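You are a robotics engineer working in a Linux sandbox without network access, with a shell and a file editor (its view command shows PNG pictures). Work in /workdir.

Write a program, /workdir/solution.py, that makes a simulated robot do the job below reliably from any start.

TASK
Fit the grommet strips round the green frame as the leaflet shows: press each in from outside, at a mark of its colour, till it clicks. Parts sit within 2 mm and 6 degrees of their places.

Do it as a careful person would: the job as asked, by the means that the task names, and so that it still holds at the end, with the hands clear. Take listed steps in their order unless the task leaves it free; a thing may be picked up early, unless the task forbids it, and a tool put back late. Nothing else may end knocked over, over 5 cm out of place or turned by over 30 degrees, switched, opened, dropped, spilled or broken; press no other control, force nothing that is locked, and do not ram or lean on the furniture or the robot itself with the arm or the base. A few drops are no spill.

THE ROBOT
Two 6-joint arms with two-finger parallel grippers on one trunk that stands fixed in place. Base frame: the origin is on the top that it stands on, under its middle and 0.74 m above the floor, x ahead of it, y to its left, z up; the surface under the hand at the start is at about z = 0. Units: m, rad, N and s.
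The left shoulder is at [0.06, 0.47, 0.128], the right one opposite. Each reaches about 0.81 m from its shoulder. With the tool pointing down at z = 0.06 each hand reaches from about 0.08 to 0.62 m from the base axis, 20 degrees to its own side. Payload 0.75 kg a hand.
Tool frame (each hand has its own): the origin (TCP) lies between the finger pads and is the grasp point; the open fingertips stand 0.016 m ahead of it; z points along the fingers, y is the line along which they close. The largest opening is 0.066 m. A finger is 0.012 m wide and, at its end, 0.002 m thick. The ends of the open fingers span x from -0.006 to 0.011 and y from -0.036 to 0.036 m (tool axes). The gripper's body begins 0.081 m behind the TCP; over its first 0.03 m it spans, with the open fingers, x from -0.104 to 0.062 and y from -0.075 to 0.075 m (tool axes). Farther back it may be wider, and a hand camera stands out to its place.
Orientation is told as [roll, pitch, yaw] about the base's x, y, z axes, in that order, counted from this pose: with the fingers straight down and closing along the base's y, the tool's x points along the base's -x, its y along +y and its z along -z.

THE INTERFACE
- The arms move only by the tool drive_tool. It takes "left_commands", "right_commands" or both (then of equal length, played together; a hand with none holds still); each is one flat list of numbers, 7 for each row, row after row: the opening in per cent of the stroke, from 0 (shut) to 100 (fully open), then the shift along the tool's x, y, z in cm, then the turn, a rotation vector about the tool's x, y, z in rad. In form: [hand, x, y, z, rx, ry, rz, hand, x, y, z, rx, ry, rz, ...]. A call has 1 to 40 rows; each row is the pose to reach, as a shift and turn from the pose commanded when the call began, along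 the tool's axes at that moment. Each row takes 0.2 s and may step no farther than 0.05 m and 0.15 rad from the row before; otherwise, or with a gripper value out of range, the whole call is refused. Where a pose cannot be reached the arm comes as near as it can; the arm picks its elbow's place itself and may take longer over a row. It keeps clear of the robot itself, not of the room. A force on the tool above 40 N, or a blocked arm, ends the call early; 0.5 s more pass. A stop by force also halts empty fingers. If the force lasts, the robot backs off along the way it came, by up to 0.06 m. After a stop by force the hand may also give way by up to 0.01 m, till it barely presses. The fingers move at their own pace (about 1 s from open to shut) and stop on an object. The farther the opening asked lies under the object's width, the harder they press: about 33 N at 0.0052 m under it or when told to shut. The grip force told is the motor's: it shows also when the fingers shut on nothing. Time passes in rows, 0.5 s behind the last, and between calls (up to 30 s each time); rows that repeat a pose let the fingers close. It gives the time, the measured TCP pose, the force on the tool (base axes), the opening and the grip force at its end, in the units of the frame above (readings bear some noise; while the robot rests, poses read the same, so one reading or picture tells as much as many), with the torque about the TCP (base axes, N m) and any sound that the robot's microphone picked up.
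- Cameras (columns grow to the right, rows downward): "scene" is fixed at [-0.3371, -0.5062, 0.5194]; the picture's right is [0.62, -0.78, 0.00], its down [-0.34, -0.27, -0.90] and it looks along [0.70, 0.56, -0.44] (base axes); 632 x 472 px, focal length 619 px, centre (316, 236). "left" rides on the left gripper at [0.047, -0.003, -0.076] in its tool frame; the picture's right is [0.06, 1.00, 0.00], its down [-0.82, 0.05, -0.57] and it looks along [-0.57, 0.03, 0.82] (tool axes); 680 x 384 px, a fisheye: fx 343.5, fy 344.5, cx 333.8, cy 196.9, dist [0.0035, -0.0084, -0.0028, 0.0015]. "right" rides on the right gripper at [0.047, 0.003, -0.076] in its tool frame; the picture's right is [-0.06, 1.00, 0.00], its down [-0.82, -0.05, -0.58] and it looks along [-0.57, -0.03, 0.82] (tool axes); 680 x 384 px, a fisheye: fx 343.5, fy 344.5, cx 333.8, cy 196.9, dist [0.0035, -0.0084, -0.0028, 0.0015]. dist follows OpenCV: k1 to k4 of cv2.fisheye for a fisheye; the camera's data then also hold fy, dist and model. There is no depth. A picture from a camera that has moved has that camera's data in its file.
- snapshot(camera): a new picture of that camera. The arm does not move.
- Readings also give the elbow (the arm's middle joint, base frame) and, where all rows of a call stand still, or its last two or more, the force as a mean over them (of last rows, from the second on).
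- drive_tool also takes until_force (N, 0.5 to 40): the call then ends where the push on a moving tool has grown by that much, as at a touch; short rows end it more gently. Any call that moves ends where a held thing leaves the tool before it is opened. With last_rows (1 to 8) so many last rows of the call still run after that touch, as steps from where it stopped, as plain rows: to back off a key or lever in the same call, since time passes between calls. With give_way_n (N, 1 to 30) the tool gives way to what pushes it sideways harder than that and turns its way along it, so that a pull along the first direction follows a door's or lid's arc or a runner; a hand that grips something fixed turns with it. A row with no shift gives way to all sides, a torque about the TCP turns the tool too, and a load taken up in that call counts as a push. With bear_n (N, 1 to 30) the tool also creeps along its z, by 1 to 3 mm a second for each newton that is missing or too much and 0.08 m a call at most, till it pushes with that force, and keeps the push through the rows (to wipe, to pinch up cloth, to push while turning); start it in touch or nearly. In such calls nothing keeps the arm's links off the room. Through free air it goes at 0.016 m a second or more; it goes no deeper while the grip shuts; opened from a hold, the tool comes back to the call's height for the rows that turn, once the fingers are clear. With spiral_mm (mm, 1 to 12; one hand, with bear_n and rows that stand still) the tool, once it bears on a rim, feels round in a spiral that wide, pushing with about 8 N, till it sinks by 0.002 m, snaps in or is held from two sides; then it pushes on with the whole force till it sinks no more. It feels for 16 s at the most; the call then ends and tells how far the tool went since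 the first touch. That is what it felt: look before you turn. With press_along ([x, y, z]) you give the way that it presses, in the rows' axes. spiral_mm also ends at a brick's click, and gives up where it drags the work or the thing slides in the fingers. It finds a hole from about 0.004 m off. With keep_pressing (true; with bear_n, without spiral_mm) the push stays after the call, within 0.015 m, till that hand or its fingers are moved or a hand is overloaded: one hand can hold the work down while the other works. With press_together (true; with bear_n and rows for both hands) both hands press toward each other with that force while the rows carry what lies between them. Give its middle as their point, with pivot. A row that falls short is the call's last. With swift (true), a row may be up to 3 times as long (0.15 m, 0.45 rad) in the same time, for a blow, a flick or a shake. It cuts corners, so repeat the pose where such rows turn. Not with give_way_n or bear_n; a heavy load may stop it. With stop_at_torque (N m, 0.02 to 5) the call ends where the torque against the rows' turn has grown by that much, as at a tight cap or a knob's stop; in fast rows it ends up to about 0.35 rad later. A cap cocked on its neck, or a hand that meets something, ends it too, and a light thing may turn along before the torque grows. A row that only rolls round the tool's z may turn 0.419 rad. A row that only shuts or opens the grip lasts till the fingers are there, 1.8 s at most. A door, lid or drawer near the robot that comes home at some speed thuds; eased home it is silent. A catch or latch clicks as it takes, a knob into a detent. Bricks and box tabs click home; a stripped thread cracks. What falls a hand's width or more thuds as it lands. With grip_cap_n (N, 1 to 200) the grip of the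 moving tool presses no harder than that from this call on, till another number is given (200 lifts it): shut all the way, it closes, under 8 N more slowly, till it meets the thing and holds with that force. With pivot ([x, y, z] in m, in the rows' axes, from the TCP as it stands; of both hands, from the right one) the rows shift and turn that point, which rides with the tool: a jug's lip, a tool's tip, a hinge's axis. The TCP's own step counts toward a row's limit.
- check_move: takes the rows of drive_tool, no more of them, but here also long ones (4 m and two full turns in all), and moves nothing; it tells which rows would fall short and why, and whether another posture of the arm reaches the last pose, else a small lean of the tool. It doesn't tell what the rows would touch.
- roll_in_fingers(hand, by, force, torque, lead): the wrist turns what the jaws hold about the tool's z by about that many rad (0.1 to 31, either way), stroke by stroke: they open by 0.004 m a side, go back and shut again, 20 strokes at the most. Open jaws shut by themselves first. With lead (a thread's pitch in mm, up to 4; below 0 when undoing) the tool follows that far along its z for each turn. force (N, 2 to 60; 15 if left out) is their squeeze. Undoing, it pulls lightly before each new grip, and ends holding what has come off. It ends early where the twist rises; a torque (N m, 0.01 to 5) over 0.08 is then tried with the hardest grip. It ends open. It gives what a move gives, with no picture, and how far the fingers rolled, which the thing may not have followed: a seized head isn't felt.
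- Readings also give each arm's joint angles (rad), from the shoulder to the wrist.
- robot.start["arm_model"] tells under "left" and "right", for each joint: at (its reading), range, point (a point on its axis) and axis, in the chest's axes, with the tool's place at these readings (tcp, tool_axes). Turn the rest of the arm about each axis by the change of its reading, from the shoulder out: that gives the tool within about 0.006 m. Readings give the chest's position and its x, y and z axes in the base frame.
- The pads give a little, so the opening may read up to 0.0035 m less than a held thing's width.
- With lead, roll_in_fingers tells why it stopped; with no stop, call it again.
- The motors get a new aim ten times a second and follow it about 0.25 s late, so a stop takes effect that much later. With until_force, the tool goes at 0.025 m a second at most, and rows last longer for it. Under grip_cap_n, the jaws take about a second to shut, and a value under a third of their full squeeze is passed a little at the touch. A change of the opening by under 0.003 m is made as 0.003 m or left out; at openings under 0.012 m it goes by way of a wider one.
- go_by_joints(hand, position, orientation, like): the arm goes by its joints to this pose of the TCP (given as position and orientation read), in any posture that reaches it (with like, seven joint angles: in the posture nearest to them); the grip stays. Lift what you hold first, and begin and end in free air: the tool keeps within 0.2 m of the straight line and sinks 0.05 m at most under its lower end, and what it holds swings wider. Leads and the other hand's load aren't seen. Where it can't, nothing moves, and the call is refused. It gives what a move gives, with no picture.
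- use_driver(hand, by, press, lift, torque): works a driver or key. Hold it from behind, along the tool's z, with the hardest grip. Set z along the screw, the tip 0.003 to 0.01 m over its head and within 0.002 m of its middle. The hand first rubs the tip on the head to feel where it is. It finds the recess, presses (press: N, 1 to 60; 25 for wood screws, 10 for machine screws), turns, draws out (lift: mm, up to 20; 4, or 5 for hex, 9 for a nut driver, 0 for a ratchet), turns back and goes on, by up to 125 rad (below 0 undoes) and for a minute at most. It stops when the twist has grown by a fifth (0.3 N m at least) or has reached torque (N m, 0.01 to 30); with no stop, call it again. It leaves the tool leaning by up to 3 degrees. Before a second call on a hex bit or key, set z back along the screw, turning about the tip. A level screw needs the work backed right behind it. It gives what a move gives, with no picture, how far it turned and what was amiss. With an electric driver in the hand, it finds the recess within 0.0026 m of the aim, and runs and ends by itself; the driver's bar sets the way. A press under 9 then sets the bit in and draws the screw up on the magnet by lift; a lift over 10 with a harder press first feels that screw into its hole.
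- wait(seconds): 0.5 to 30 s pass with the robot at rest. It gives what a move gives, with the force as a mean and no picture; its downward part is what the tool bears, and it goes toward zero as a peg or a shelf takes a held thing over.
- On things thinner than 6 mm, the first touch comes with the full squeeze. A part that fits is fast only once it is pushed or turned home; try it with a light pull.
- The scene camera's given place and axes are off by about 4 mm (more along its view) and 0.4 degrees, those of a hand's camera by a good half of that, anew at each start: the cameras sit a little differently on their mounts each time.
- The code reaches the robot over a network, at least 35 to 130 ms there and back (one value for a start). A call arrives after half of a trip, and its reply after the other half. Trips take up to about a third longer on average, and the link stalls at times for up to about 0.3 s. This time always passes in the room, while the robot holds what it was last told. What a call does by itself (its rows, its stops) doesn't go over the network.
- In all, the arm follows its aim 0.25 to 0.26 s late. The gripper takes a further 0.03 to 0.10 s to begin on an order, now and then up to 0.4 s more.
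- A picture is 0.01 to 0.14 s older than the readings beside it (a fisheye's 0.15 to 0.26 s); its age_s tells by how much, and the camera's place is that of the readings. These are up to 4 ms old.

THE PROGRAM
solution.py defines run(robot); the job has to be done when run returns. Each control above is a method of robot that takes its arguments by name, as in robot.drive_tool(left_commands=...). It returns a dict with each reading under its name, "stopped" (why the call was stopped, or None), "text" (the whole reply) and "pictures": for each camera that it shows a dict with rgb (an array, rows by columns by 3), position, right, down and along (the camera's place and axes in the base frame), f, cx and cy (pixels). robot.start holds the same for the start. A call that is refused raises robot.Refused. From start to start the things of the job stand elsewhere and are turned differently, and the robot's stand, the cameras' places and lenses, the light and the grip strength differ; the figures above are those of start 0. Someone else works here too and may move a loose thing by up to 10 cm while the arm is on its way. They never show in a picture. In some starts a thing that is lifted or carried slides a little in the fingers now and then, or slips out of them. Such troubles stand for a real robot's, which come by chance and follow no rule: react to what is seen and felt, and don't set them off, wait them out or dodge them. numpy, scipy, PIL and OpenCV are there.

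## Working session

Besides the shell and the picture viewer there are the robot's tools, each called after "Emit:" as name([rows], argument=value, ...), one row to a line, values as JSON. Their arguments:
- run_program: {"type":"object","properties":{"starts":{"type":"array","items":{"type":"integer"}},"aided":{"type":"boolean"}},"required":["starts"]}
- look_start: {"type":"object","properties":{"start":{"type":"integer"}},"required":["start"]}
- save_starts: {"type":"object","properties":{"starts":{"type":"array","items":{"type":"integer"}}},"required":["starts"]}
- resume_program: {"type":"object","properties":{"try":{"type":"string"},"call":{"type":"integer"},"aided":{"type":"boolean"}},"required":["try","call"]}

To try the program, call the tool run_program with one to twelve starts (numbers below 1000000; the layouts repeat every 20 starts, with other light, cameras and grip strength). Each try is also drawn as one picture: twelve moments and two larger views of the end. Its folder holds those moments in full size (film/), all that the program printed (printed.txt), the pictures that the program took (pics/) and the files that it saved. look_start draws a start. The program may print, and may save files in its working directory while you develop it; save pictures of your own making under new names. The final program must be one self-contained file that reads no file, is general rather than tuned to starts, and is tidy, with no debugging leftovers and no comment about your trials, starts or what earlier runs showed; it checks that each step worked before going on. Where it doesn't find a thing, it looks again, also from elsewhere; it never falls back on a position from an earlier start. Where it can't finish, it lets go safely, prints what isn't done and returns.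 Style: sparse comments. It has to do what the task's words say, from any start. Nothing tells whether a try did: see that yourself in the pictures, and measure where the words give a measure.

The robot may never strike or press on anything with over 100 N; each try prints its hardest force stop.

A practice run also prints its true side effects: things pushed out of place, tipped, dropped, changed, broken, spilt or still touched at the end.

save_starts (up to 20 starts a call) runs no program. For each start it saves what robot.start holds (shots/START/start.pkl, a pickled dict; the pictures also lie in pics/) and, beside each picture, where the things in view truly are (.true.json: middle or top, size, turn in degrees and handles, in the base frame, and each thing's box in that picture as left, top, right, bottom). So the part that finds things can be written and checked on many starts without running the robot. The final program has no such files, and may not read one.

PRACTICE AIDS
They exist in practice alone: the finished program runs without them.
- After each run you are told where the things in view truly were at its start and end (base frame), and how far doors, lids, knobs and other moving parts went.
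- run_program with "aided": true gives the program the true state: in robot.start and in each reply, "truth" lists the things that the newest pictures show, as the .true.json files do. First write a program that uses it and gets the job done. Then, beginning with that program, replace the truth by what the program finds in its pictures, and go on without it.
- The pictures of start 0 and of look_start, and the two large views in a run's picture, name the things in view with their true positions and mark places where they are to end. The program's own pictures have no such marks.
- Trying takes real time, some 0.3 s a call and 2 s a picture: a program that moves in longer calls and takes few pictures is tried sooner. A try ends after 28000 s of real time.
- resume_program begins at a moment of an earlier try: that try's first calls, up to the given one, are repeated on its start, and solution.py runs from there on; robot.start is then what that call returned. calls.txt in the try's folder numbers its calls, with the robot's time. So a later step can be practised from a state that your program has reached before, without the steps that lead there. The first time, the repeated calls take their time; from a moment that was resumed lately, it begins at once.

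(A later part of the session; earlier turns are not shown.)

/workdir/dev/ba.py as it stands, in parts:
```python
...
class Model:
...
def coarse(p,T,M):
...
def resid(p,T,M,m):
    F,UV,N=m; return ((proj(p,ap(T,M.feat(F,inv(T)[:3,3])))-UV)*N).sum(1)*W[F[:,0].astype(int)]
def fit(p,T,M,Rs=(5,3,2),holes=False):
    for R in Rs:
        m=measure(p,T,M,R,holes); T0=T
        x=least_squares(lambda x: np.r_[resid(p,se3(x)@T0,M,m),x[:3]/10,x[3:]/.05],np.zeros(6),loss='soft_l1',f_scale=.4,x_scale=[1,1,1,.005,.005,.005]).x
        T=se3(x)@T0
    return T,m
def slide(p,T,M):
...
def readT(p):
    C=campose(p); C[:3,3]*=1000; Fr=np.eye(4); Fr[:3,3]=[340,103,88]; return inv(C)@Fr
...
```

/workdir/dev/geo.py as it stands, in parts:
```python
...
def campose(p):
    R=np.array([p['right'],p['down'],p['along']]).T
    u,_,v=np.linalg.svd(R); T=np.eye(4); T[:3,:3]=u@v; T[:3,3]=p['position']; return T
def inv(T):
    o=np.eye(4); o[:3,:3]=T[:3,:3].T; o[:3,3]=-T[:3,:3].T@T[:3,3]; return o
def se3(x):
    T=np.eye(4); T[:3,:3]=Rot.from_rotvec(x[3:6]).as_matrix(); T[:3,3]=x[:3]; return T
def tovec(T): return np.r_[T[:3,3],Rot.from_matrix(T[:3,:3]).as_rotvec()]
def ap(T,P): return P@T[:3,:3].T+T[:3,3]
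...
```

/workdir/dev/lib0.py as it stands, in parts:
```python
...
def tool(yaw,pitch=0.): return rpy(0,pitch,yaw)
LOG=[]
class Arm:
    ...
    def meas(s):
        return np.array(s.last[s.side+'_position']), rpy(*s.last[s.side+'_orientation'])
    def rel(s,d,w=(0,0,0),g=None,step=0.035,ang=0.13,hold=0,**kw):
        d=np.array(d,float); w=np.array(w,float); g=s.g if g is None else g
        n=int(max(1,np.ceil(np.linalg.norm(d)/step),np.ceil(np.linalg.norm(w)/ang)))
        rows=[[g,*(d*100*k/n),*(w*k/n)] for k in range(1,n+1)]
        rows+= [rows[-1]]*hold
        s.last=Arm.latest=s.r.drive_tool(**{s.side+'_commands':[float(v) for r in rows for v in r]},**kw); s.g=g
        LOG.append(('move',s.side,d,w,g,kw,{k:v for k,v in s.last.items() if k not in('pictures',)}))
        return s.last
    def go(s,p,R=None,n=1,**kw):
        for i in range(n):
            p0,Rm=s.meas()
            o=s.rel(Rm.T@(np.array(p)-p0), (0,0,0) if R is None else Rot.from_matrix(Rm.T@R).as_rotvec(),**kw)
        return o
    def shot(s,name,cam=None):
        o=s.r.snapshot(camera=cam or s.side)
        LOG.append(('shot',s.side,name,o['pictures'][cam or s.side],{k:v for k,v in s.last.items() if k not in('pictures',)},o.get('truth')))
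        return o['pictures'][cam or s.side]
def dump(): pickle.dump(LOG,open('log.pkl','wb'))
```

```bash
cd /workdir/dev; cat > kin.py <<'EOF'
from geo import *
import pickle
R0=np.diag([-1.,1,-1])
def rpy(r,p,y): return Rot.from_euler('xyz',[r,p,y]).as_matrix()@R0
class Kin:
    def __init__(s,start,side):
        m=start['arm_model'][side]; s.idx=[0,1,3,4,5,6]
        s.at=np.array(m['at'])[s.idx]; s.pt=np.array(m['point'])[s.idx]+start['chest position']; s.ax=np.array(m['axis'])[s.idx]; s.ax/=np.linalg.norm(s.ax,axis=1)[:,None]
        s.T=np.eye(4); u,_,v=np.linalg.svd(np.array(m['tool_axes']).T); s.T[:3,:3]=u@v; s.T[:3,3]=np.array(m['tcp'])+start['chest position']
    def fk(s,q,full=False):
        T=np.eye(4); pts=[];axs=[]
        for a,p,d in zip(s.ax,s.pt,q-s.at):
            pts.append(ap(T,p)); axs.append(T[:3,:3]@a)
            S=np.eye(4); S[:3,:3]=Rot.from_rotvec(a*d).as_matrix(); S[:3,3]=p-S[:3,:3]@p; T=T@S
        return (T@s.T,np.array(pts),np.array(axs)) if full else T@s.T
def toolT(rd,side):
    T=np.eye(4); T[:3,:3]=rpy(*rd[side+'_orientation']); T[:3,3]=rd[side+'_position']; return T
EOF
cat > t3.py <<'EOF'
from ba import *; from kin import *
D,P,keys,ms=pickle.load(open('../tmp/D2.pkl','rb')); M=Model(P)
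f=lambda x:(np.abs(M.xy[:,0]/x[0])**x[2]+np.abs(M.xy[:,1]/x[1])**x[2])**(1/x[2])-1
r=least_squares(f,[105,120,2.2]); print(r.x,np.abs(r.fun).max()*110)
st=pickle.load(open('../shots/0/start.pkl','rb'))
np.set_printoptions(precision=2,suppress=True,linewidth=200)
for side in ('left','right'):
    K=Kin(st,side)
    for k in keys:
        p,T,e=D[k]
        if e[1]!=side or not(k[3:5] in('LT','RT','to') or k[:3]=='004'): continue
        q=np.array(e[4][side+'_joint angles'])[K.idx]; Tt=toolT(e[4],side); X=inv(Tt)@campose(p)
        T=T.copy(); T[:3,3]*=105/105.2/1000; Fr=np.eye(4); Fr[:3,3]=[.34,.0985,.088]; true=Fr@inv(T)@inv(X)
        Tf,pts,axs=K.fk(q,True)
        dq=least_squares(lambda d: tovec(inv(K.fk(q+d))@true)*[1,1,1,.1,.1,.1],np.zeros(6)).x
        print(k.ljust(9),q,'fk err',tovec(inv(Tf)@Tt)[:3]*1e3,'dp',(true[:3,3]-Tt[:3,3])*1e3,'dr',np.degrees(Rot.from_matrix(true[:3,:3]@Tt[:3,:3].T).as_rotvec()),'dq',np.degrees(dq))
    print(X)
EOF
python3 t3.py
```

```text
[105.18498295 119.77522175   2.12155666] 0.1244903830086308
004L240   [1.13 0.67 0.92 0.   1.55 2.1 ] fk err [0.21 0.14 0.9 ] dp [-6.64 -5.85  6.11] dr [-2.8   1.35 -3.36] dq [ 0.03 -1.18  1.15  2.43 -1.87 -3.45]
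004L225   [1.16 0.54 1.13 0.   1.47 1.86] fk err [ 0.18 -0.03  0.04] dp [-7.87 -5.66  6.22] dr [-2.84  1.37 -3.14] dq [ 0.12 -1.24  0.96  2.48 -1.7  -3.35]
004L210   [ 1.17  0.42  1.33 -0.    1.4   1.62] fk err [ 0.22 -0.23 -0.27] dp [-8.67 -5.25  5.73] dr [-2.88  1.25 -2.98] dq [ 0.24 -1.45  1.2   2.41 -2.   -3.27]
004L195   [1.17 0.31 1.5  0.   1.33 1.38] fk err [0.02 0.24 0.24] dp [-9.12 -4.97  6.11] dr [-2.93  1.3  -2.82] dq [ 0.23 -1.51  1.17  2.56 -1.79 -3.27]
004L165   [1.09 0.12 1.77 0.   1.25 0.87] fk err [-0.25  0.46  0.12] dp [-9.43 -4.05  6.35] dr [-3.23  1.09 -2.59] dq [ 0.17 -1.93  1.36  2.63 -1.71 -3.29]
004L150   [1.03 0.04 1.87 0.   1.23 0.57] fk err [-0.2  -0.42 -0.12] dp [-8.9  -3.5   6.05] dr [-3.37  0.91 -2.52] dq [ 0.11 -2.08  1.4   2.78 -1.74 -3.29]
004L135   [ 0.94  0.01  1.91 -0.    1.22  0.24] fk err [0.31 0.28 0.03] dp [-8.16 -3.08  5.96] dr [-3.46  0.73 -2.56] dq [-0.2  -2.28  1.6   2.9  -1.6  -3.76]
004L120   [ 0.86  0.    1.93 -0.    1.22 -0.11] fk err [ 0.13  0.23 -0.09] dp [-7.16 -2.11  6.1 ] dr [-3.55  0.52 -2.59] dq [-0.53 -2.33  1.59  2.99 -1.44 -4.18]
004L60    [ 0.66  0.26  1.58 -0.    1.3  -1.52] fk err [ 0.51 -0.12 -0.07] dp [-2.1  -0.21  5.56] dr [-3.64  0.21 -2.73] dq [-1.29 -1.83  1.6   3.13 -1.7  -4.94]
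004L45    [ 0.66  0.36  1.43  0.    1.36 -1.79] fk err [ 0.36  0.02 -0.01] dp [-1.25 -0.57  5.74] dr [-3.6   0.32 -2.84] dq [-1.3  -1.55  1.34  3.3  -1.54 -4.89]
004L15    [ 0.72  0.58  1.07  0.    1.49 -2.2 ] fk err [ 0.29 -0.21 -0.57] dp [-0.47 -1.24  6.27] dr [-3.39  0.48 -3.24] dq [-1.06 -1.51  1.34  3.01 -1.58 -4.56]
004L-15   [ 0.81  0.83  0.62 -0.    1.7  -2.56] fk err [-0.22  0.13  0.41] dp [-0.72 -2.11  6.11] dr [-3.18  0.67 -3.66] dq [-0.77 -1.85  2.41  2.81 -2.23 -4.21]
004L-30   [ 0.86  1.03  0.24  0.    1.88 -2.74] fk err [ 0.6  -0.57 -0.08] dp [ 1.44 -5.27  7.2 ] dr [-3.01  0.81 -4.19] dq [-0.77  0.47 -2.33  2.83 -0.2  -4.06]
005LT240  [ 1.22  0.84  0.63 -0.3   1.87  2.13] fk err [-0.11  0.05  0.33] dp [-7.54 -6.03  1.09] dr [-1.94  2.79 -3.99] dq [ 0.07 -1.15  1.33  2.76 -1.82 -3.39]
005LT225  [ 1.25  0.61  1.03 -0.33  1.63  1.95] fk err [0.32 0.22 0.16] dp [-9.98 -5.31  1.33] dr [-1.54  2.68 -3.53] dq [ 0.32 -1.05  0.96  2.64 -1.52 -3.09]
005LT210  [ 1.28  0.44  1.31 -0.35  1.45  1.78] fk err [-0.07 -0.18  0.17] dp [-11.26  -4.27   1.28] dr [-1.24  2.44 -3.45] dq [ 0.42 -1.12  0.99  2.51 -1.55 -3.15]
005LT195  [ 1.28  0.29  1.55 -0.36  1.29  1.6 ] fk err [ 0.19 -0.04  0.19] dp [-12.1   -3.24   1.82] dr [-1.24  2.14 -3.27] dq [ 0.57 -1.29  1.09  2.47 -1.43 -3.17]
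005LT180  [ 1.26  0.15  1.75 -0.36  1.15  1.4 ] fk err [-0.28 -0.28 -0.22] dp [-12.47  -2.46   2.78] dr [-1.28  1.82 -3.03] dq [ 0.65 -1.5   1.02  2.45 -1.24 -3.01]
005LT165  [ 1.21  0.02  1.92 -0.34  1.03  1.14] fk err [-0.13 -0.2   0.13] dp [-12.33  -1.66   3.7 ] dr [-1.5   1.33 -2.9 ] dq [ 0.7  -1.81  1.27  2.39 -1.26 -2.92]
005LT150  [ 1.11 -0.07  2.03 -0.26  0.92  0.79] fk err [-0.02  0.29  0.36] dp [-10.75  -0.97   5.02] dr [-1.88  0.7  -2.67] dq [ 0.4  -2.17  1.53  2.44 -1.39 -2.92]
005LT135  [ 0.98 -0.14  2.11 -0.13  0.84  0.35] fk err [-0.23  0.43 -0.29] dp [-8.94 -0.02  5.99] dr [-2.26 -0.08 -2.47] dq [ 0.01 -2.53  1.74  2.58 -1.43 -3.55]
005LT120  [ 0.83 -0.15  2.12  0.06  0.83 -0.18] fk err [ 0.42  0.37 -0.05] dp [-6.27  0.52  7.44] dr [-2.75 -0.63 -1.98] dq [-0.59 -2.6   1.83  3.05 -1.36 -4.06]
005LT105  [ 0.69 -0.1   2.06  0.23  0.89 -0.7 ] fk err [-0.35  0.23 -0.15] dp [-3.08  2.05  8.32] dr [-2.94 -1.33 -1.75] dq [-1.18 -2.44  1.72  3.27 -1.28 -4.8 ]
005LT90   [ 0.59 -0.    1.95  0.34  1.02 -1.13] fk err [ 0.   -0.19  0.03] dp [-0.56  2.63  8.67] dr [-3.29 -1.73 -1.59] dq [-1.56 -2.21  1.75  3.36 -1.25 -5.2 ]
005LT75   [ 0.55  0.12  1.79  0.37  1.17 -1.47] fk err [ 0.64 -0.12  0.18] dp [1.21 2.22 8.33] dr [-3.74 -1.69 -1.61] dq [-1.71 -1.82  1.62  3.22 -1.32 -5.22]
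005LT60   [ 0.53  0.26  1.59  0.36  1.33 -1.74] fk err [ 0.06  0.14 -0.14] dp [1.93 1.45 7.79] dr [-4.2  -1.49 -1.75] dq [-1.61 -1.64  1.55  3.19 -1.57 -5.08]
005LT45   [ 0.56  0.41  1.36  0.33  1.49 -1.94] fk err [-0.01 -0.02  0.29] dp [2.14 0.54 7.47] dr [-4.58 -1.04 -1.95] dq [-1.46 -1.47  1.52  3.11 -1.65 -4.94]
005LT30   [ 0.59  0.56  1.11  0.3   1.65 -2.11] fk err [-0.02  0.46 -0.31] dp [ 1.93 -0.21  6.86] dr [-4.81 -0.59 -2.36] dq [-1.3  -1.38  1.43  3.03 -1.73 -4.93]
005top3   [ 0.97  0.5   1.05 -0.    1.59 -0.6 ] fk err [-0.01  0.06 -0.2 ] dp [-5.28 -0.73  5.77] dr [-3.54  1.27 -3.58] dq [-0.75 -2.36  2.82  3.21 -2.57 -4.38]
005top4   [0.85 0.47 1.1  0.01 1.57 0.86] fk err [-0.16 -0.23 -0.66] dp [-6.58 -3.29  6.43] dr [-3.62  0.47 -3.49] dq [-0.28 -2.4   2.61  2.74 -2.69 -3.9 ]
005top7   [ 0.84  0.19  1.42 -0.    1.52  2.34] fk err [-0.35 -0.38  0.29] dp [-5.31 -6.42  6.33] dr [-3.04  0.24 -3.42] dq [-0.05 -1.23  0.6   2.34 -1.46 -3.56]
[[ 0.06 -0.82 -0.58  0.05]
 [ 1.    0.05  0.03 -0.  ]
 [ 0.   -0.58  0.82 -0.08]
 [ 0.    0.    0.    1.  ]]
004R210   [ 1.22  0.69  0.86 -0.    1.58  0.77] fk err [-0.23 -0.02 -0.02] dp [-0.3   3.13  0.72] dr [1.19 0.1  1.41] dq [-0.08 -0.29  0.38  0.55 -1.23 -1.48]
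004R300   [ 0.94  0.93  0.46 -0.    1.77 -1.23] fk err [0.1  0.03 0.05] dp [-0.73  4.44  1.95] dr [1.39 0.2  1.53] dq [-0.04 -0.02 -0.33  1.04 -0.64 -1.4 ]
004R315   [ 0.93  1.    0.27  0.    1.86 -1.3 ] fk err [-0.26 -0.06 -0.69] dp [-0.08  4.93  1.67] dr [1.28 0.17 1.59] dq [-0.03  1.96 -4.36  1.07  1.22 -1.26]
004R330   [ 0.93  1.    0.27  0.    1.86 -1.31] fk err [ 0.15 -0.01  0.03] dp [-0.39  4.86  1.91] dr [1.28 0.16 1.56] dq [ 0.01  1.85 -4.07  0.89  1.14 -1.27]
005RT210  [ 1.29  0.53  1.17 -0.28  1.21  0.91] fk err [-0.27  0.26 -0.29] dp [-0.85  2.37  1.4 ] dr [0.58 0.04 1.58] dq [-0.05 -0.25  0.14  0.53 -0.89 -1.57]
005RT225  [ 1.22  0.43  1.33 -0.2   1.08  0.58] fk err [-0.53  0.02 -0.62] dp [-0.77  2.67  2.28] dr [ 0.73 -0.07  1.41] dq [-0.04 -0.27  0.    0.55 -0.78 -1.45]
005RT240  [ 1.13  0.38  1.43 -0.06  0.99  0.18] fk err [-0.26  0.39 -0.25] dp [-0.27  3.03  2.85] dr [ 0.95 -0.26  1.21] dq [-0.04 -0.2  -0.09  0.74 -0.76 -1.53]
005RT255  [ 1.03  0.38  1.41  0.09  1.   -0.27] fk err [ 0.04 -0.15  0.36] dp [0.33 3.16 3.61] dr [ 1.05 -0.4   1.02] dq [-0.06 -0.11 -0.2   0.67 -0.65 -1.46]
005RT270  [ 0.95  0.45  1.3   0.23  1.12 -0.69] fk err [ 0.47 -0.21  0.05] dp [0.45 3.25 3.72] dr [ 1.22 -0.5   0.9 ] dq [-0.1  -0.18 -0.12  0.74 -0.61 -1.35]
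005RT285  [ 0.88  0.58  1.08  0.3   1.3  -1.06] fk err [-0.08 -0.08 -0.13] dp [0.37 3.85 3.91] dr [ 1.38 -0.53  0.85] dq [ 0.04 -0.21 -0.16  0.64 -0.78 -1.26]
005RT300  [ 0.85  0.78  0.73  0.34  1.54 -1.32] fk err [-0.16  0.2   0.22] dp [-0.12  3.92  3.37] dr [ 1.55 -0.36  0.9 ] dq [ 0.04 -0.19 -0.02  0.8  -0.8  -1.19]
005RT315  [ 0.85  1.02  0.27  0.36  1.8  -1.38] fk err [ 0.03 -0.39  0.11] dp [-0.37  3.89  4.9 ] dr [ 1.48 -0.27  0.79] dq [-0.02  1.88 -4.46  1.07  1.27 -0.03]
005RT330  [ 0.84  1.03  0.25  0.36  1.81 -1.39] fk err [-0.15 -0.17  0.35] dp [0.39 5.07 4.51] dr [ 1.63 -0.3   1.06] dq [ 0.01  1.3  -3.16  1.06  0.3  -0.5 ]
005RT345  [ 0.84  1.03  0.3   0.36  1.78 -1.41] fk err [ 0.18 -0.1   0.26] dp [-0.04  4.31  3.85] dr [ 1.66 -0.3   1.09] dq [-0.02  0.68 -1.81  0.93 -0.03 -0.84]
[[-0.06 -0.82 -0.57  0.05]
 [ 1.   -0.05 -0.03  0.  ]
 [-0.   -0.57  0.82 -0.08]
 [ 0.    0.    0.    1.  ]]
```

```bash
cd /workdir/dev; cat > t4.py <<'EOF'
from ba import *; from kin import *
D,P,keys,ms=pickle.load(open('../tmp/D2.pkl','rb')); M=Model(P)
st=pickle.load(open('../shots/0/start.pkl','rb'))
np.set_printoptions(precision=2,suppress=True,linewidth=200)
side='left'; K=Kin(st,side); data=[]
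for k in keys:
    p,T,e=D[k]
    if e[1]!=side: continue
    q=np.array(e[4][side+'_joint angles'])[K.idx]; Tt=toolT(e[4],side); X=inv(Tt)@campose(p)
    r=resid(p,T,M,ms[k]); w=1/(1+(r/.4)**2)
    A=np.array([(resid(p,se3(np.eye(6)[i]*h)@T,M,ms[k])-r)/h for i,h in enumerate([.01]*3+[1e-4]*3)]).T
    H=A.T@(A*w[:,None])/.3**2; C=np.linalg.inv(H)
    Tf,pts,axs=K.fk(q,True)
    q=q+least_squares(lambda d: np.r_[tovec(inv(K.fk(q+d))@Tt)*[1,1,1,.1,.1,.1],d*.01],np.zeros(6)).x
    data.append((k,q,X,T,C,Tt))
def grav(q):
    T,pts,axs=K.fk(q,True); ms_=[(1,(pts[1]+pts[2])/2,.8),(2,(pts[2]+pts[4])/2,.7),(4,(pts[4]*.6+T[:3,3]*.4),.5),(5,ap(T,np.array([-.02,0,-.12])),.5)]
    return np.array([sum(np.cross(c-pts[j],[0,0,-9.8*m])@axs[j] for l,c,m in ms_ if l>=j) for j in range(6)])
G=[grav(d[1]) for d in data]
def errs(x,use):
    out=[]
    for (k,q,X,T,C,Tt),g in zip(data,G):
        dq=x[:6]*.01+(x[13:19]*.01*g if 'g' in use else 0)+(x[20:26]*.01*np.sin(q)+x[26:32]*.01*np.cos(q) if 's' in use else 0)+(x[32:38]*.01*q if 'l' in use else 0)
        Tc=K.fk(q+dq)@inv(K.fk(q))@Tt@X@se3(x[6:12]*[.001,.001,.001,.01,.01,.01]); Fr=np.eye(4); Fr[:3,3]=[.34,.0985,.088+x[12]*.001]
        Tp=inv(Tc)@Fr; Tp[:3,3]*=1000*105.2/105*(1+x[19]*.01)
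        out.append(tovec(Tp@inv(T)))
    return out
for use in ('','g','gl','gs'):
    def res(x):
        return np.r_[np.concatenate([np.linalg.solve(np.linalg.cholesky(d[4]+np.diag([.2**2]*3+[.002**2]*3)),e) for e,d in zip(errs(x,use),data)]),x[:6]/5,x[6:9]/2.5,x[9:12]/.4,x[12]/10,x[13:19]/3,x[19]/.5,x[20:]/2]
    r=least_squares(res,np.zeros(38),loss='soft_l1'); x=r.x
    print(use,r.cost,'off',x[:6],'cam',x[6:12],'z',x[12],'k',x[13:19],'scale',x[19],x[20:])
    E=np.array([np.r_[e[:3]+np.cross(e[3:],[0,-14,105]),np.degrees(e[3:])] for e in errs(x,use)]); print(np.median(np.abs(E),0))
    if use=='gs':
        for d,e in zip(data,E): print(d[0].ljust(10),e,np.sqrt(np.diag(d[4]))[:3])
EOF
python3 t4.py
cd ..; cat dev/lib0.py > solution.py; cat >> solution.py <<'EOF'
def run(robot):
  try:
    L=Arm(robot,'left'); np.set_printoptions(precision=2,suppress=True,linewidth=200)
    L.go([0.26,0.10,0.2],tool(0)); L.go([0.265,0.10,0.115],tool(0),n=2,hold=1,g=40)
    def st(d,w=(0,0,0),name=None,**kw):
        p0,R0_=L.meas(); o=L.rel(np.array(d)/1000,w,**kw); p,R=L.meas()
        print(d,w,'->',R0_.T@(p-p0)*1000,np.degrees(Rot.from_matrix(R0_.T@R).as_rotvec()),R.T@o['left_force'],o['t'])
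        L.shot('s%d'%len(LOG))
    for ax in range(3):
        for v in [0,1,1,1,1,-1,-1,-1,-1,-1,-1,.5,.5,.5,.5,.5,.5,-4,4]:
            d=[0,0,0]; d[ax]=v; st(d)
    for ax in range(3):
        for v in [.01,.01,.01,-.01,-.01,-.01,-.03,.03]:
            d=[0,0,0]; d[ax]=v; st([0,0,0],d)
  finally: dump()
EOF
```

```text
 677.8892971887117 off [-0.76 -2.06  2.1   5.01 -3.13 -6.97] cam [-0.12  2.09 -7.22 -0.54 -0.09 -0.06] z 5.499981508509078 k [0. 0. 0. 0. 0. 0.] scale 0.9311094763238181 [0. 0. 0. 0. 0. 0. 0. 0. 0. 0. 0. 0. 0. 0. 0. 0. 0. 0.]
[1.16 0.87 0.59 0.12 0.14 0.12]
g 526.6880796101996 off [-0.74 -4.14  1.    4.93 -1.93 -6.87] cam [-0.14  2.55 -7.96 -0.11 -0.09 -0.04] z 10.720181907408874 k [ 0.    0.22  0.07 -0.9  -1.44 -0.03] scale 0.8252767950295653 [0. 0. 0. 0. 0. 0. 0. 0. 0. 0. 0. 0. 0. 0. 0. 0. 0. 0.]
[1.11 0.53 0.34 0.15 0.17 0.11]
gl 297.5073677131489 off [-1.56 -6.35  8.81  4.98  2.11 -6.94] cam [-0.63  1.73 -7.55  0.    0.    0.02] z 10.162248923015282 k [ 0.    0.66 -1.09 -3.45 -3.07 -0.03] scale 0.6816371715581193 [-0.    0.    0.    0.    0.   -0.   -0.    0.    0.   -0.   -0.    0.    0.82 -3.75 -2.01 -2.06 -3.13 -0.04]
[0.87 0.23 0.26 0.14 0.1  0.13]
gs 275.55010427778745 off [-1.03 -9.42  7.83  4.13  0.98 -6.93] cam [-0.75  1.01 -7.13  0.12  0.05  0.05] z 8.060374426478175 k [-0.    0.58 -1.01 -4.98 -5.21 -0.04] scale 0.6353859121932341 [ 0.74 -2.89 -2.35 -3.24 -4.45  0.08 -0.59  3.71  2.46  0.88  3.42 -0.09  0.    0.    0.    0.    0.    0.  ]
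[0.76 0.2  0.21 0.1  0.09 0.12]
004L240    [-0.78  0.12  0.3  -0.1  -0.19 -0.26] [0.14 0.17 0.16]
004L225    [-0.78  0.03  0.14 -0.14 -0.08 -0.23] [0.16 0.19 0.14]
004L210    [-0.68 -0.17  0.67 -0.26 -0.07 -0.21] [0.11 0.14 0.14]
004L195    [-0.66 -0.04  0.44 -0.16  0.07 -0.14] [0.11 0.14 0.15]
004L165    [-0.41 -0.21 -0.07 -0.02  0.09 -0.15] [0.1  0.14 0.17]
004L150    [-0.32 -0.36  0.06  0.07  0.07 -0.15] [0.1  0.12 0.15]
004L135    [-0.55 -0.45 -0.07  0.18 -0.03 -0.08] [0.09 0.13 0.16]
004L120    [-0.56 -0.5  -0.38  0.18 -0.16 -0.05] [0.09 0.14 0.17]
004L60     [-0.81 -0.25  0.5  -0.14 -0.21  0.02] [0.09 0.12 0.14]
004L45     [-0.51  0.06  0.55 -0.16 -0.2   0.  ] [0.11 0.13 0.14]
004L15     [-0.38  0.31 -0.1   0.06 -0.13  0.04] [0.09 0.12 0.12]
004L-15    [-0.98  0.8   0.66  0.3  -0.02 -0.13] [0.13 0.15 0.15]
004L-30    [-0.09 -0.47  0.11  0.31 -0.04 -0.13] [0.11 0.14 0.15]
005LT240   [-0.22 -0.39  0.68  0.29 -0.16 -0.46] [0.08 0.09 0.09]
005LT225   [-0.47 -0.11 -0.15  0.05  0.05 -0.26] [0.08 0.09 0.08]
005LT210   [-0.56 -0.29  0.2  -0.03  0.02  0.  ] [0.08 0.08 0.08]
005LT195   [-0.53 -0.26  0.15 -0.05 -0.06  0.05] [0.08 0.07 0.07]
005LT180   [-0.71 -0.11 -0.06  0.02  0.01  0.08] [0.08 0.08 0.07]
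005LT165   [-0.81 -0.03 -0.21 -0.02 -0.07  0.11] [0.07 0.07 0.07]
005LT150   [-0.54  0.32  0.1  -0.01 -0.04  0.1 ] [0.07 0.07 0.06]
005LT135   [-0.34 -0.27  0.03  0.05 -0.05  0.13] [0.07 0.08 0.07]
005LT120   [-0.74  0.02  0.08  0.09 -0.05 -0.26] [0.07 0.07 0.06]
005LT105   [-0.18  0.13 -0.15  0.03 -0.03 -0.2 ] [0.08 0.07 0.06]
005LT90    [-0.    0.17 -0.31 -0.    0.04 -0.1 ] [0.08 0.06 0.05]
005LT75    [ 0.1   0.02 -0.19 -0.03  0.02 -0.04] [0.07 0.07 0.06]
005LT60    [-0.15 -0.05 -0.   -0.03  0.02  0.05] [0.07 0.08 0.07]
005LT45    [-0.15  0.18 -0.08  0.01  0.06  0.1 ] [0.07 0.07 0.06]
005LT30    [-0.19  0.21  0.08  0.13  0.    0.23] [0.07 0.07 0.05]
005LI100   [ 0.98  0.04 -0.04 -0.1  -0.29  0.06] [0.35 0.3  0.19]
005LI80    [ 1.88  0.48  0.12 -0.36 -0.21  0.21] [0.24 0.24 0.14]
005LI60    [ 1.66  0.41 -0.35 -0.05 -0.49 -0.01] [0.31 0.24 0.24]
005LI40    [ 1.21 -0.19 -0.11 -0.13 -0.45 -0.01] [0.2  0.21 0.12]
005LI20    [ 1.22  0.09  0.13 -0.02 -0.37 -0.06] [0.11 0.17 0.1 ]
005LI0     [ 1.54  0.18 -0.14 -0.13 -0.3  -0.17] [0.11 0.18 0.11]
005LI-20   [ 1.53  0.05 -0.15 -0.02 -0.18 -0.12] [0.15 0.2  0.12]
005LI-40   [ 1.67  0.1  -0.53 -0.53 -0.23 -0.08] [0.18 0.25 0.15]
005LI-60   [ 1.24 -0.26 -0.45 -0.38  0.12  0.14] [0.35 0.32 0.22]
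005LI-80   [ 1.39 -0.17 -0.53 -0.33 -0.16  0.03] [0.25 0.3  0.17]
005LI-100  [ 1.29 -0.51  0.73  0.51  0.32  0.13] [0.48 0.46 0.28]
005LI-120  [ 1.56 -0.33  0.41  0.35 -0.03 -0.02] [0.5  0.41 0.27]
005LI-140  [ 1.45 -0.27  0.49  0.06 -0.26 -0.19] [0.34 0.39 0.23]
005LI-160  [ 1.67 -0.32  0.21  0.13 -0.13 -0.23] [0.23 0.34 0.21]
005LI-180  [ 1.72 -0.13  0.21  0.06 -0.04 -0.27] [0.17 0.28 0.18]
005LI-200  [ 1.65  0.18 -0.24 -0.21  0.24 -0.18] [0.24 0.27 0.17]
005LI-220  [ 1.6   0.05 -0.27 -0.21 -0.06 -0.16] [0.23 0.25 0.15]
005top3    [ 0.32  0.49 -0.75 -0.02 -0.13 -0.17] [0.39 0.15 0.08]
005top4    [ 0.8   0.72 -0.98  0.03 -0.22 -0.08] [0.36 0.21 0.1 ]
005top7    [ 1.44  0.66 -0.72 -0.4  -0.24  0.01] [0.49 0.27 0.12]
```

Emit:
run_program(starts=[0])

```text
start 0: the program ran to its end; ended at 76 s after 165 calls; force stops 0; side effects: none; picture: runs/006_start0/film.png
truly, at the start (base frame, m): frame jig middle [0.34, 0.309, 0.049], turned -90.0 degrees; short grommet strip middle [0.278, -0.312, 0.013], turned -87.0 degrees; short grommet strip middle [0.275, -0.25, 0.013], turned -87.0 degrees; medium grommet strip middle [0.336, -0.309, 0.013], turned -87.0 degrees; medium grommet strip middle [0.333, -0.247, 0.013], turned -87.0 degrees; long grommet strip middle [0.393, -0.295, 0.013], turned -87.0 degrees; long grommet strip middle [0.388, -0.213, 0.013], turned -87.0 degrees; long grommet strip middle [0.384, -0.131, 0.013], turned -87.0 degrees; long grommet strip middle [0.438, -0.292, 0.013], turned -87.0 degrees; long grommet strip middle [0.433, -0.21, 0.013], turned -87.0 degrees; long grommet strip middle [0.428, -0.129, 0.013], turned -87.0 degrees; medium grommet strip middle [0.329, -0.185, 0.013], turned -87.0 degrees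; medium grommet strip middle [0.326, -0.123, 0.013], turned -87.0 degrees; short grommet strip middle [0.271, -0.188, 0.013], turned -87.0 degrees; short grommet strip middle [0.268, -0.127, 0.013], turned -87.0 degrees; grommet strip board middle [0.34, -0.216, 0.006], turned -87.0 degrees
truly, at the end (base frame, m): frame jig middle [0.34, 0.309, 0.049], turned -90.0 degrees; short grommet strip middle [0.278, -0.312, 0.013], turned -87.0 degrees; short grommet strip middle [0.275, -0.25, 0.013], turned -87.0 degrees; medium grommet strip middle [0.336, -0.309, 0.013], turned -87.0 degrees; medium grommet strip middle [0.333, -0.247, 0.013], turned -87.0 degrees; long grommet strip middle [0.393, -0.295, 0.013], turned -87.0 degrees; long grommet strip middle [0.388, -0.213, 0.013], turned -87.0 degrees; long grommet strip middle [0.384, -0.131, 0.013], turned -87.0 degrees; long grommet strip middle [0.438, -0.292, 0.013], turned -87.0 degrees; long grommet strip middle [0.433, -0.21, 0.013], turned -87.0 degrees; long grommet strip middle [0.428, -0.129, 0.013], turned -87.0 degrees; medium grommet strip middle [0.329, -0.185, 0.013], turned -87.0 degrees; medium grommet strip middle [0.326, -0.123, 0.013], turned -87.0 degrees; short grommet strip middle [0.271, -0.188, 0.013], turned -87.0 degrees; short grommet strip middle [0.268, -0.127, 0.013], turned -87.0 degrees; grommet strip board middle [0.34, -0.216, 0.006], turned -87.0 degrees
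38 2.17 1.55] 50.8
[0, 0, 0.5] (0, 0, 0) -> [-0.5  -0.7  -0.22] [ 0.23 -0.11 -0.  ] [-0.2  -0.8   0.09] 51.7
[0, 0, 0.5] (0, 0, 0) -> [-0.3  -0.5  -0.01] [ 0.17 -0.11 -0.  ] [-1.48 -2.38 -1.64] 52.6
[0, 0, -4] (0, 0, 0) -> [ 1.2   1.8  -0.17] [-0.52  0.29  0.  ] [1.85 3.03 3.39] 53.4
[0, 0, 4] (0, 0, 0) -> [-0.9  -2.   -0.05] [ 0.4  -0.29 -0.01] [-0.5 -0.1 -0.4] 54.4
[0, 0, 0] [0.01, 0, 0] -> [-0.1  -1.    0.29] [ 0.4 -0.  -0. ] [-1.18 -3.79 -1.83] 55.2
[0, 0, 0] [0.01, 0, 0] -> [ 0.4  -1.01  0.9 ] [0.4 0.  0. ] [-2.88 -6.71 -0.72] 56.2
[0, 0, 0] [0.01, 0, 0] -> [ 0.18 -0.3   3.5 ] [0.29 0.   0.11] [-5.   -8.6   0.71] 57.1
[0, 0, 0] [-0.01, 0, 0] -> [0.5 0.2 0. ] [-0.    0.12  0.11] [-1.93 -5.89  1.51] 58.0
[0, 0, 0] [-0.01, 0, 0] -> [ 1.11  2.8  -0.2 ] [-0.8  0.4  0. ] [ 3.06 -0.03  2.45] 58.8
[0, 0, 0] [-0.01, 0, 0] -> [-0.27  1.22 -1.69] [-0.4   0.   -0.11] [3.36 3.56 2.41] 59.7
[0, 0, 0] [-0.03, 0, 0] -> [-3.05  1.85 -3.32] [-1.37 -0.51 -0.13] [3.77 7.32 2.42] 60.6
[0, 0, 0] [0.03, 0, 0] -> [-0.11 -3.88  1.95] [ 1.32 -0.17 -0.18] [-2.56 -5.99 -1.41] 61.5
[0, 0, 0] [0, 0.01, 0] -> [ 2.4  -0.89 -0.01] [0.17 0.63 0.18] [ 0.8  -1.6   0.19] 62.4
[0, 0, 0] [0, 0.01, 0] -> [1.1  0.7  0.03] [-0.17  0.46  0.12] [ 2.11  2.2  -0.21] 63.3
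[0, 0, 0] [0, 0.01, 0] -> [ 0.61  1.31 -0.36] [-0.12  0.8   0.13] [3.54 4.65 2.12] 64.2
[0, 0, 0] [0, -0.01, 0] -> [-1.6  -1.   -0.08] [ 0.41 -0.51 -0.24] [-1.62 -2.01  0.73] 65.2
[0, 0, 0] [0, -0.01, 0] -> [-0.9   0.4   0.08] [-0.23 -0.23  0.11] [-0.32  1.38  1.01] 66.2
[0, 0, 0] [0, -0.01, 0] -> [-2.52  0.29  0.64] [ 0.12 -0.74 -0.07] [-3.58 -6.19 -1.33] 67.1
[0, 0, 0] [0, -0.03, 0] -> [-0.42 -0.33  2.29] [-0.23 -1.43 -0.25] [-4.65 -8.92  0.  ] 68.0
[0, 0, 0] [0, 0.03, 0] -> [ 4.5  -0.57 -0.17] [0.11 1.32 0.08] [-0.31 -1.93  1.77] 69.0
[0, 0, 0] [0, 0, 0.01] -> [ 1.1   0.81 -0.48] [-0.3   0.27  0.75] [3.2  3.22 2.31] 69.9
[0, 0, 0] [0, 0, 0.01] -> [-1.4   0.02 -0.22] [-0.   -0.29  0.17] [ 0.08 -1.32  0.97] 70.8
[0, 0, 0] [0, 0, 0.01] -> [ 0.5 -0.  -0.1] [-0.01  0.16  0.52] [1.52 1.54 1.55] 71.7
[0, 0, 0] [0, 0, -0.01] -> [ 0.   0.1 -0.2] [-0.   -0.    0.11] [3.16 3.97 3.02] 72.6
[0, 0, 0] [0, 0, -0.01] -> [-0.11 -0.5  -0.11] [ 0.12  0.01 -0.52] [0.3  1.07 1.22] 73.7
[0, 0, 0] [0, 0, -0.01] -> [ 0.1 -0.3 -0.1] [ 0.12 -0.11 -0.4 ] [-0.53 -3.2   0.24] 74.6
[0, 0, 0] [0, 0, -0.03] -> [-0.19  0.6  -0.09] [-0.21 -0.02 -1.72] [0.31 2.96 2.37] 75.5
[0, 0, 0] [0, 0, 0.03] -> [ 0.5   0.01 -0.1 ] [-0.01  0.15  1.15] [0.67 1.46 2.04] 76.3
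```

```bash
cd /workdir/dev; cat > t5.py <<'EOF'
from ba import *; from kin import *
D,P,keys,ms=pickle.load(open('../tmp/D2.pkl','rb')); M=Model(P)
st=pickle.load(open('../shots/0/start.pkl','rb')); K=Kin(st,'left')
np.set_printoptions(precision=2,suppress=True,linewidth=200)
LOG=pickle.load(open('../runs/006_start0/log.pkl','rb'))
T=None; cmd=np.zeros(6); first_=None
for e in LOG[3:]:
    if e[0]=='move': cmd+=np.r_[e[2]*1000,np.degrees(e[3])]; continue
    p=e[3]; C=campose(p); C[:3,3]*=1000; Tt=toolT(e[4],'left'); Tt[:3,3]*=1000; X=inv(Tt)@C
    if T is None: T=coarse(p,readT(p),M); T,m=fit(p,T,M,(5,3)); T=slide(p,T,M); T,m=fit(p,T,M)
    else: T=inv(C)@Cl@T
    T,m=fit(p,T,M,(3,2),holes=True); Cl=C
    true=inv(T)@inv(X)
    if first_ is None: first_=(true,Tt)
    f=lambda A:np.r_[tovec(A)[:3],np.degrees(tovec(A)[3:])]
    a=f(inv(first_[0])@true); b=f(inv(first_[1])@Tt)
    print('cmd',cmd[:3],'read',b[:3],'true-read',(a-b),'F',Tt[:3,:3].T@e[4]['left_force'],len(m[0]))
EOF
python3 t5.py | head -58
```

```text
cmd [0. 0. 0.] read [0. 0. 0.] true-read [0. 0. 0. 0. 0. 0.] F [2.61 4.99 0.26] 101
cmd [1. 0. 0.] read [-0.  -0.1 -0. ] true-read [-0.07 -0.08  0.07 -0.06 -0.03  0.  ] F [3.21 4.69 0.56] 101
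cmd [2. 0. 0.] read [-0.1 -0.1  0.1] true-read [-0.03 -0.05  0.15 -0.04 -0.03  0.02] F [ 3.21  5.3  -0.33] 101
cmd [3. 0. 0.] read [-0.2 -0.2  0.1] true-read [ 0.   -0.1   0.02 -0.04 -0.01 -0.02] F [ 0.21  1.11 -1.39] 100
cmd [4. 0. 0.] read [-0.3 -0.3  0.2] true-read [ 0.01  0.06 -0.04 -0.03  0.02  0.01] F [-1.59 -0.67 -2.91] 101
cmd [3. 0. 0.] read [-0.2 -0.3  0.3] true-read [-0.   -0.08 -0.11  0.05  0.01 -0.02] F [-0.29 -0.09 -1.3 ] 101
cmd [2. 0. 0.] read [-0.1 -0.2  0.3] true-read [-0.05 -0.02  0.16 -0.03 -0.07  0.02] F [2.3  2.   0.23] 101
cmd [1. 0. 0.] read [-0.1 -0.1  0.3] true-read [-0.04 -0.04  0.13 -0.03 -0.03 -0.01] F [3.5  4.39 0.66] 99
cmd [0. 0. 0.] read [-0.1 -0.1  0.3] true-read [-0.01  0.01  0.18 -0.03 -0.06  0.03] F [3.09 5.19 1.47] 100
cmd [-1.  0.  0.] read [-0.6  0.4  0.6] true-read [ 0.03  0.03  0.01 -0.01 -0.03 -0.  ] F [4.11 6.18 1.29] 101
cmd [-2.  0.  0.] read [-1.4   0.29  1.3 ] true-read [ 0.09  0.11  0.11 -0.04 -0.06 -0.01] F [4.9  7.17 1.63] 100
cmd [-1.5  0.   0. ] read [-1.5   0.19  1.2 ] true-read [-0.21  0.23  0.14 -0.01 -0.06 -0.02] F [3.7  5.57 1.5 ] 102
cmd [-1.  0.  0.] read [-1.6   0.19  1.1 ] true-read [-0.21  0.21  0.18  0.01 -0.03  0.02] F [3.21 5.39 0.4 ] 102
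cmd [-0.5  0.   0. ] read [-1.7   0.09  1.09] true-read [-0.18  0.11  0.12 -0.04 -0.04  0.01] F [1.   3.3  0.05] 102
cmd [0. 0. 0.] read [-1.7   0.09  1.09] true-read [-0.23  0.21  0.34 -0.06 -0.09  0.01] F [1.3  2.99 0.45] 102
cmd [0.5 0.  0. ] read [-1.9   0.09  1.09] true-read [-0.17  0.38  0.17 -0.06 -0.03 -0.  ] F [-0.69 -0.09 -1.  ] 103
cmd [1. 0. 0.] read [-1.8   0.09  1.09] true-read [-0.33  0.21  0.11 -0.09 -0.06 -0.02] F [-0.09 -0.48 -1.41] 102
cmd [-3.  0.  0.] read [-2.3   0.19  1.19] true-read [ 0.1   0.02  0.18 -0.06 -0.07 -0.02] F [3.7  4.78 1.08] 102
cmd [1. 0. 0.] read [-2.4   0.19  1.19] true-read [-0.27  0.27  0.21 -0.13 -0.07  0.04] F [ 0.11 -1.39 -1.11] 106
cmd [1. 0. 0.] read [-2.4   0.19  1.29] true-read [-0.28  0.13  0.17 -0.13 -0.1  -0.01] F [-1.39 -1.59 -1.42] 105
cmd [1. 1. 0.] read [-2.31  0.19  1.39] true-read [-0.34  0.2   0.14 -0.11 -0.09  0.  ] F [-2.2  -1.6   0.17] 105
cmd [1. 2. 0.] read [-2.31  0.39  1.49] true-read [-0.26  0.17  0.11 -0.05 -0.05 -0.04] F [-3.5  -4.7  -0.37] 102
cmd [1. 3. 0.] read [-1.61  1.47  3.71] true-read [-0.34  0.07 -0.37 -0.07 -0.07 -0.07] F [-3.59 -6.68 -1.34] 95
cmd [1. 4. 0.] read [-1.41  1.96  4.11] true-read [-0.3   0.25 -0.27  0.01 -0.03 -0.09] F [-3.7  -7.09 -0.45] 95
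cmd [1. 3. 0.] read [-1.41  1.96  4.11] true-read [-0.3   0.44  0.01 -0.   -0.02 -0.06] F [-3.1  -5.29 -0.61] 96
cmd [1. 2. 0.] read [-1.41  1.96  4.11] true-read [-0.26  0.32 -0.05 -0.01 -0.04 -0.06] F [-0.51 -1.32  1.07] 95
cmd [1. 1. 0.] read [-1.31  1.96  4.01] true-read [-0.23  0.41 -0.04  0.04 -0.03 -0.05] F [1.89 2.39 0.86] 96
cmd [1. 0. 0.] read [-1.31  1.97  3.61] true-read [-0.22  0.44  0.06 -0.02 -0.03 -0.05] F [2.98 5.87 1.83] 96
cmd [ 1. -1.  0.] read [-1.31  1.97  3.31] true-read [-0.24  0.43 -0.   -0.09 -0.05 -0.01] F [2.88 5.97 1.83] 97
cmd [ 1. -2.  0.] read [-1.8   0.99  1.6 ] true-read [-0.05  0.3   0.25 -0.12 -0.12 -0.02] F [3.5  7.19 0.53] 102
cmd [ 1.  -1.5  0. ] read [-1.8   0.79  1.5 ] true-read [-0.08  0.21  0.03 -0.05 -0.07 -0.02] F [3.69 7.88 1.44] 103
cmd [ 1. -1.  0.] read [-1.9   0.69  1.5 ] true-read [-0.09  0.25  0.23 -0.11 -0.14  0.01] F [1.4  2.9  0.15] 103
cmd [ 1.  -0.5  0. ] read [-1.9   0.59  1.5 ] true-read [-0.08  0.28  0.17 -0.14 -0.13  0.01] F [ 1.6   2.6  -0.05] 102
cmd [1. 0. 0.] read [-1.9   0.59  1.5 ] true-read [-0.1   0.14 -0.04 -0.05 -0.05 -0.03] F [1.2  2.79 0.75] 102
cmd [1.  0.5 0. ] read [-1.9   0.49  1.5 ] true-read [-0.12  0.25  0.17 -0.14 -0.12  0.01] F [-1.2   0.01 -0.61] 102
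cmd [1. 1. 0.] read [-1.9   0.49  1.5 ] true-read [-0.11  0.23  0.14 -0.11 -0.1   0.02] F [-0.2  -0.89 -0.41] 102
cmd [ 1. -3.  0.] read [-1.8   0.39  1.4 ] true-read [-0.12  0.32  0.34 -0.15 -0.09  0.04] F [3.98 7.69 1.34] 103
cmd [1. 1. 0.] read [-1.91  0.19  1.39] true-read [-0.2   0.33  0.06 -0.11 -0.   -0.02] F [-0.79 -2.89 -1.14] 103
cmd [1. 1. 0.] read [-1.91  0.19  1.49] true-read [-0.23  0.1   0.18 -0.12 -0.04 -0.05] F [-1.78 -3.59 -1.46] 102
cmd [1. 1. 1.] read [-2.01 -0.11  1.29] true-read [-0.14  0.37  0.03 -0.07 -0.09  0.01] F [-2.18 -2.88 -2.24] 104
cmd [1. 1. 2.] read [-2.31 -0.32  2.29] true-read [-0.16  0.06  0.   -0.04 -0.09 -0.06] F [-2.89 -3.79 -1.35] 100
cmd [1. 1. 3.] read [-2.41 -0.52  2.39] true-read [-0.19  0.19  0.01 -0.09 -0.07 -0.07] F [-1.99 -1.19 -1.61] 100
cmd [1. 1. 4.] read [-2.11 -0.53  3.49] true-read [-0.26  0.32  0.13 -0.06 -0.08 -0.02] F [-2.19 -3.39 -2.43] 99
cmd [1. 1. 3.] read [-2.02 -0.33  3.69] true-read [-0.17  0.23  0.07 -0.06 -0.09 -0.06] F [-1.69 -3.1  -0.83] 96
cmd [1. 1. 2.] read [-1.61  0.37  3.8 ] true-read [-0.3   0.2  -0.06  0.01 -0.1  -0.06] F [-1.2  -1.81  0.87] 95
cmd [1. 1. 1.] read [-1.31  0.86  3.8 ] true-read [-0.17  0.14 -0.04  0.01 -0.09 -0.05] F [-0.4  -0.7   0.09] 95
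cmd [1. 1. 0.] read [-1.01  1.57  3.51] true-read [-0.    0.14  0.09 -0.01 -0.04 -0.07] F [0.88 0.87 1.82] 93
cmd [ 1.  1. -1.] read [-0.81  1.87  3.42] true-read [-0.25  0.05  0.12  0.06 -0.06 -0.03] F [ 0.07 -0.14  2.3 ] 94
cmd [ 1.  1. -2.] read [-0.41  2.67  3.43] true-read [-0.31  0.08  0.16  0.02 -0.04 -0.04] F [1.07 1.55 2.45] 94
cmd [ 1.   1.  -1.5] read [-0.51  2.57  3.22] true-read [-0.27  0.22  0.2   0.01 -0.02 -0.04] F [1.47 2.15 2.56] 96
cmd [ 1.  1. -1.] read [-0.51  2.47  3.12] true-read [-0.21  0.21  0.17  0.04 -0.01 -0.01] F [1.48 2.36 1.87] 97
cmd [ 1.   1.  -0.5] read [-0.71  2.17  3.02] true-read [-0.16  0.27 -0.06 -0.01 -0.04 -0.02] F [1.38 2.18 1.36] 97
cmd [1. 1. 0.] read [-0.81  1.97  3.02] true-read [-0.18  0.28 -0.07 -0.02 -0.03 -0.06] F [0.38 2.17 1.55] 95
cmd [1.  1.  0.5] read [-1.31  1.27  2.81] true-read [-0.32  0.15  0.13  0.06 -0.03 -0.  ] F [-0.2  -0.8   0.09] 95
cmd [1. 1. 1.] read [-1.61  0.78  2.8 ] true-read [ 0.05  0.73 -0.01 -0.11  0.02 -0.04] F [-1.48 -2.38 -1.64] 95
cmd [ 1.  1. -3.] read [-0.41  2.57  2.62] true-read [-0.12  0.14  0.23  0.04 -0.07 -0.01] F [1.85 3.03 3.39] 96
cmd [1. 1. 1.] read [-1.31  0.58  2.6 ] true-read [ 0.15  0.64 -0.01 -0.1   0.   -0.02] F [-0.5 -0.1 -0.4] 96
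cmd [1. 1. 1.] read [-1.41 -0.43  2.89] true-read [-0.23  0.32  0.04 -0.04 -0.06 -0.05] F [-1.18 -3.79 -1.83] 97Exception ignored on flushing sys.stdout:
BrokenPipeError: [Errno 32] Broken pipe
```

```bash
cd /workdir; cat > dev/lib1.py <<'EOF'
import numpy as np, cv2, pickle, time
from scipy.spatial.transform import Rotation as Rot
np.set_printoptions(precision=2,suppress=True,linewidth=200)
R0=np.diag([-1.,1,-1])
def rpy(r,p,y): return Rot.from_euler('xyz',[r,p,y]).as_matrix()@R0
def pose(p,R):
    T=np.eye(4); T[:3,:3]=R; T[:3,3]=p; return T
def tool(p,yaw,pitch=0.): return pose(p,rpy(0,pitch,yaw))
def inv(T): return pose(-T[:3,:3].T@T[:3,3],T[:3,:3].T)
def se3(x): return pose(x[:3],Rot.from_rotvec(x[3:6]).as_matrix())
def tovec(T): return np.r_[T[:3,3],Rot.from_matrix(T[:3,:3]).as_rotvec()]
def ap(T,P): return P@T[:3,:3].T+T[:3,3]
LOG=[]
class Arm:
    def __init__(s,robot,side):
        s.r=robot; s.side=side; s.last=start=robot.start; s.g=100
        m=start['arm_model'][side]; s.idx=[0,1,3,4,5,6]
        s.at=np.array(m['at'])[s.idx]; s.pt=np.array(m['point'])[s.idx]+start['chest position']; s.ax=np.array(m['axis'])[s.idx]; s.ax/=np.linalg.norm(s.ax,axis=1)[:,None]
        u,_,v=np.linalg.svd(np.array(m['tool_axes']).T); s.T0=pose(np.array(m['tcp'])+start['chest position'],u@v)
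        s.cmd=s.meas()
    def fk(s,q,jac=False):
        T=np.eye(4); pts=[];axs=[]
        for a,p,d in zip(s.ax,s.pt,q-s.at):
            pts.append(ap(T,p)); axs.append(T[:3,:3]@a)
            R=Rot.from_rotvec(a*d).as_matrix(); T=T@pose(p-R@p,R)
        T=T@s.T0
        if not jac: return T
        return T,np.vstack([np.cross(axs,T[:3,3]-np.array(pts)).T,np.array(axs).T])
    def ik(s,G,q):
        for i in range(30):
            T,J=s.fk(q,True); e=np.r_[G[:3,3]-T[:3,3],Rot.from_matrix(G[:3,:3]@T[:3,:3].T).as_rotvec()]
            d=np.linalg.solve(J.T@J+1e-6*np.eye(6),J.T@e); q=q+d/max(1,np.abs(d).max()/.3)
            if np.abs(d).max()<1e-6: break
        return q
    def meas(s): return pose(s.last[s.side+'_position'], rpy(*s.last[s.side+'_orientation']))
    def q(s): return s.ik(s.meas(),np.array(s.last[s.side+'_joint angles'])[s.idx])
    def tau(s): return s.fk(s.q(),True)[1].T@np.r_[s.last[s.side+'_force'],s.last[s.side+'_torque']]
    def path(s,Ts,g=None,**kw):
        g=s.g if g is None else g; rows=[]
        for T in Ts:
            v=tovec(inv(s.cmd)@T); rows+=[g,*(v[:3]*100),*v[3:]]
        s.last=s.r.drive_tool(**{s.side+'_commands':[float(v) for v in rows]},**kw); s.g=g; s.cmd=Ts[-1]
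        LOG.append(('move',s.side,Ts[-1],g,kw,{k:v for k,v in s.last.items() if k not in('pictures',)}))
        return s.last
    def go(s,T,step=0.035,ang=0.13,hold=0,**kw):
        v=tovec(inv(s.cmd)@T); n=int(max(1,np.ceil(np.linalg.norm(v[:3])/step),np.ceil(np.linalg.norm(v[3:])/ang)))
        return s.path([s.cmd@se3(v*k/n) for k in range(1,n+1)]+[T]*hold,**kw)
    def shot(s,name,cam=None):
        o=s.r.snapshot(camera=cam or s.side)
        LOG.append(('shot',s.side,name,o['pictures'][cam or s.side],{k:v for k,v in s.last.items() if k not in('pictures',)},o.get('truth')))
        return o['pictures'][cam or s.side]
def dump(): pickle.dump(LOG,open('log.pkl','wb'))
EOF
cat dev/lib1.py > solution.py; cat >> solution.py <<'EOF'
def run(robot):
    L=Arm(robot,'left'); rec=[]
    print(robot.check_move(left_commands=[100,0,0,0,0,0,0]))
    print(robot.check_move(left_commands=[100,-60,0,0,0,0,0]))
    T=tool([0.28,0.12,0.16],0); L.go(T,hold=2); q0=L.ik(T,L.q())
    def st(tag,dq,n=1,hold=2):
        a=L.ik(L.cmd,q0); b=q0+dq
        L.path([L.fk(a+(b-a)*k/n) for k in range(1,n+1)]+[L.fk(b)]*hold); rec.append((tag,dq.copy(),L.q()-q0,L.tau(),L.last['t']))
    S=np.array([1,1,1.5,2,2,3.])*1e-3
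    for k in list(range(0,24))+list(range(24,-24,-1))+list(range(-24,10)): st('ramp',S*k)
    rng=np.random.default_rng(0)
    for n in (1,3,6):
        for i in range(12):
            sg=rng.choice([-1,1],6); st('away',-sg*S*rng.uniform(15,30,6),hold=0); st('back%d'%n,np.zeros(6),n)
    d=np.zeros(6)
    for i in range(80):
        d=np.clip(d+rng.normal(0,7,6)*S,-25*S,25*S); st('rand',d)
    pickle.dump(rec,open('rec.pkl','wb'))
EOF
```

```text
(no output)
```

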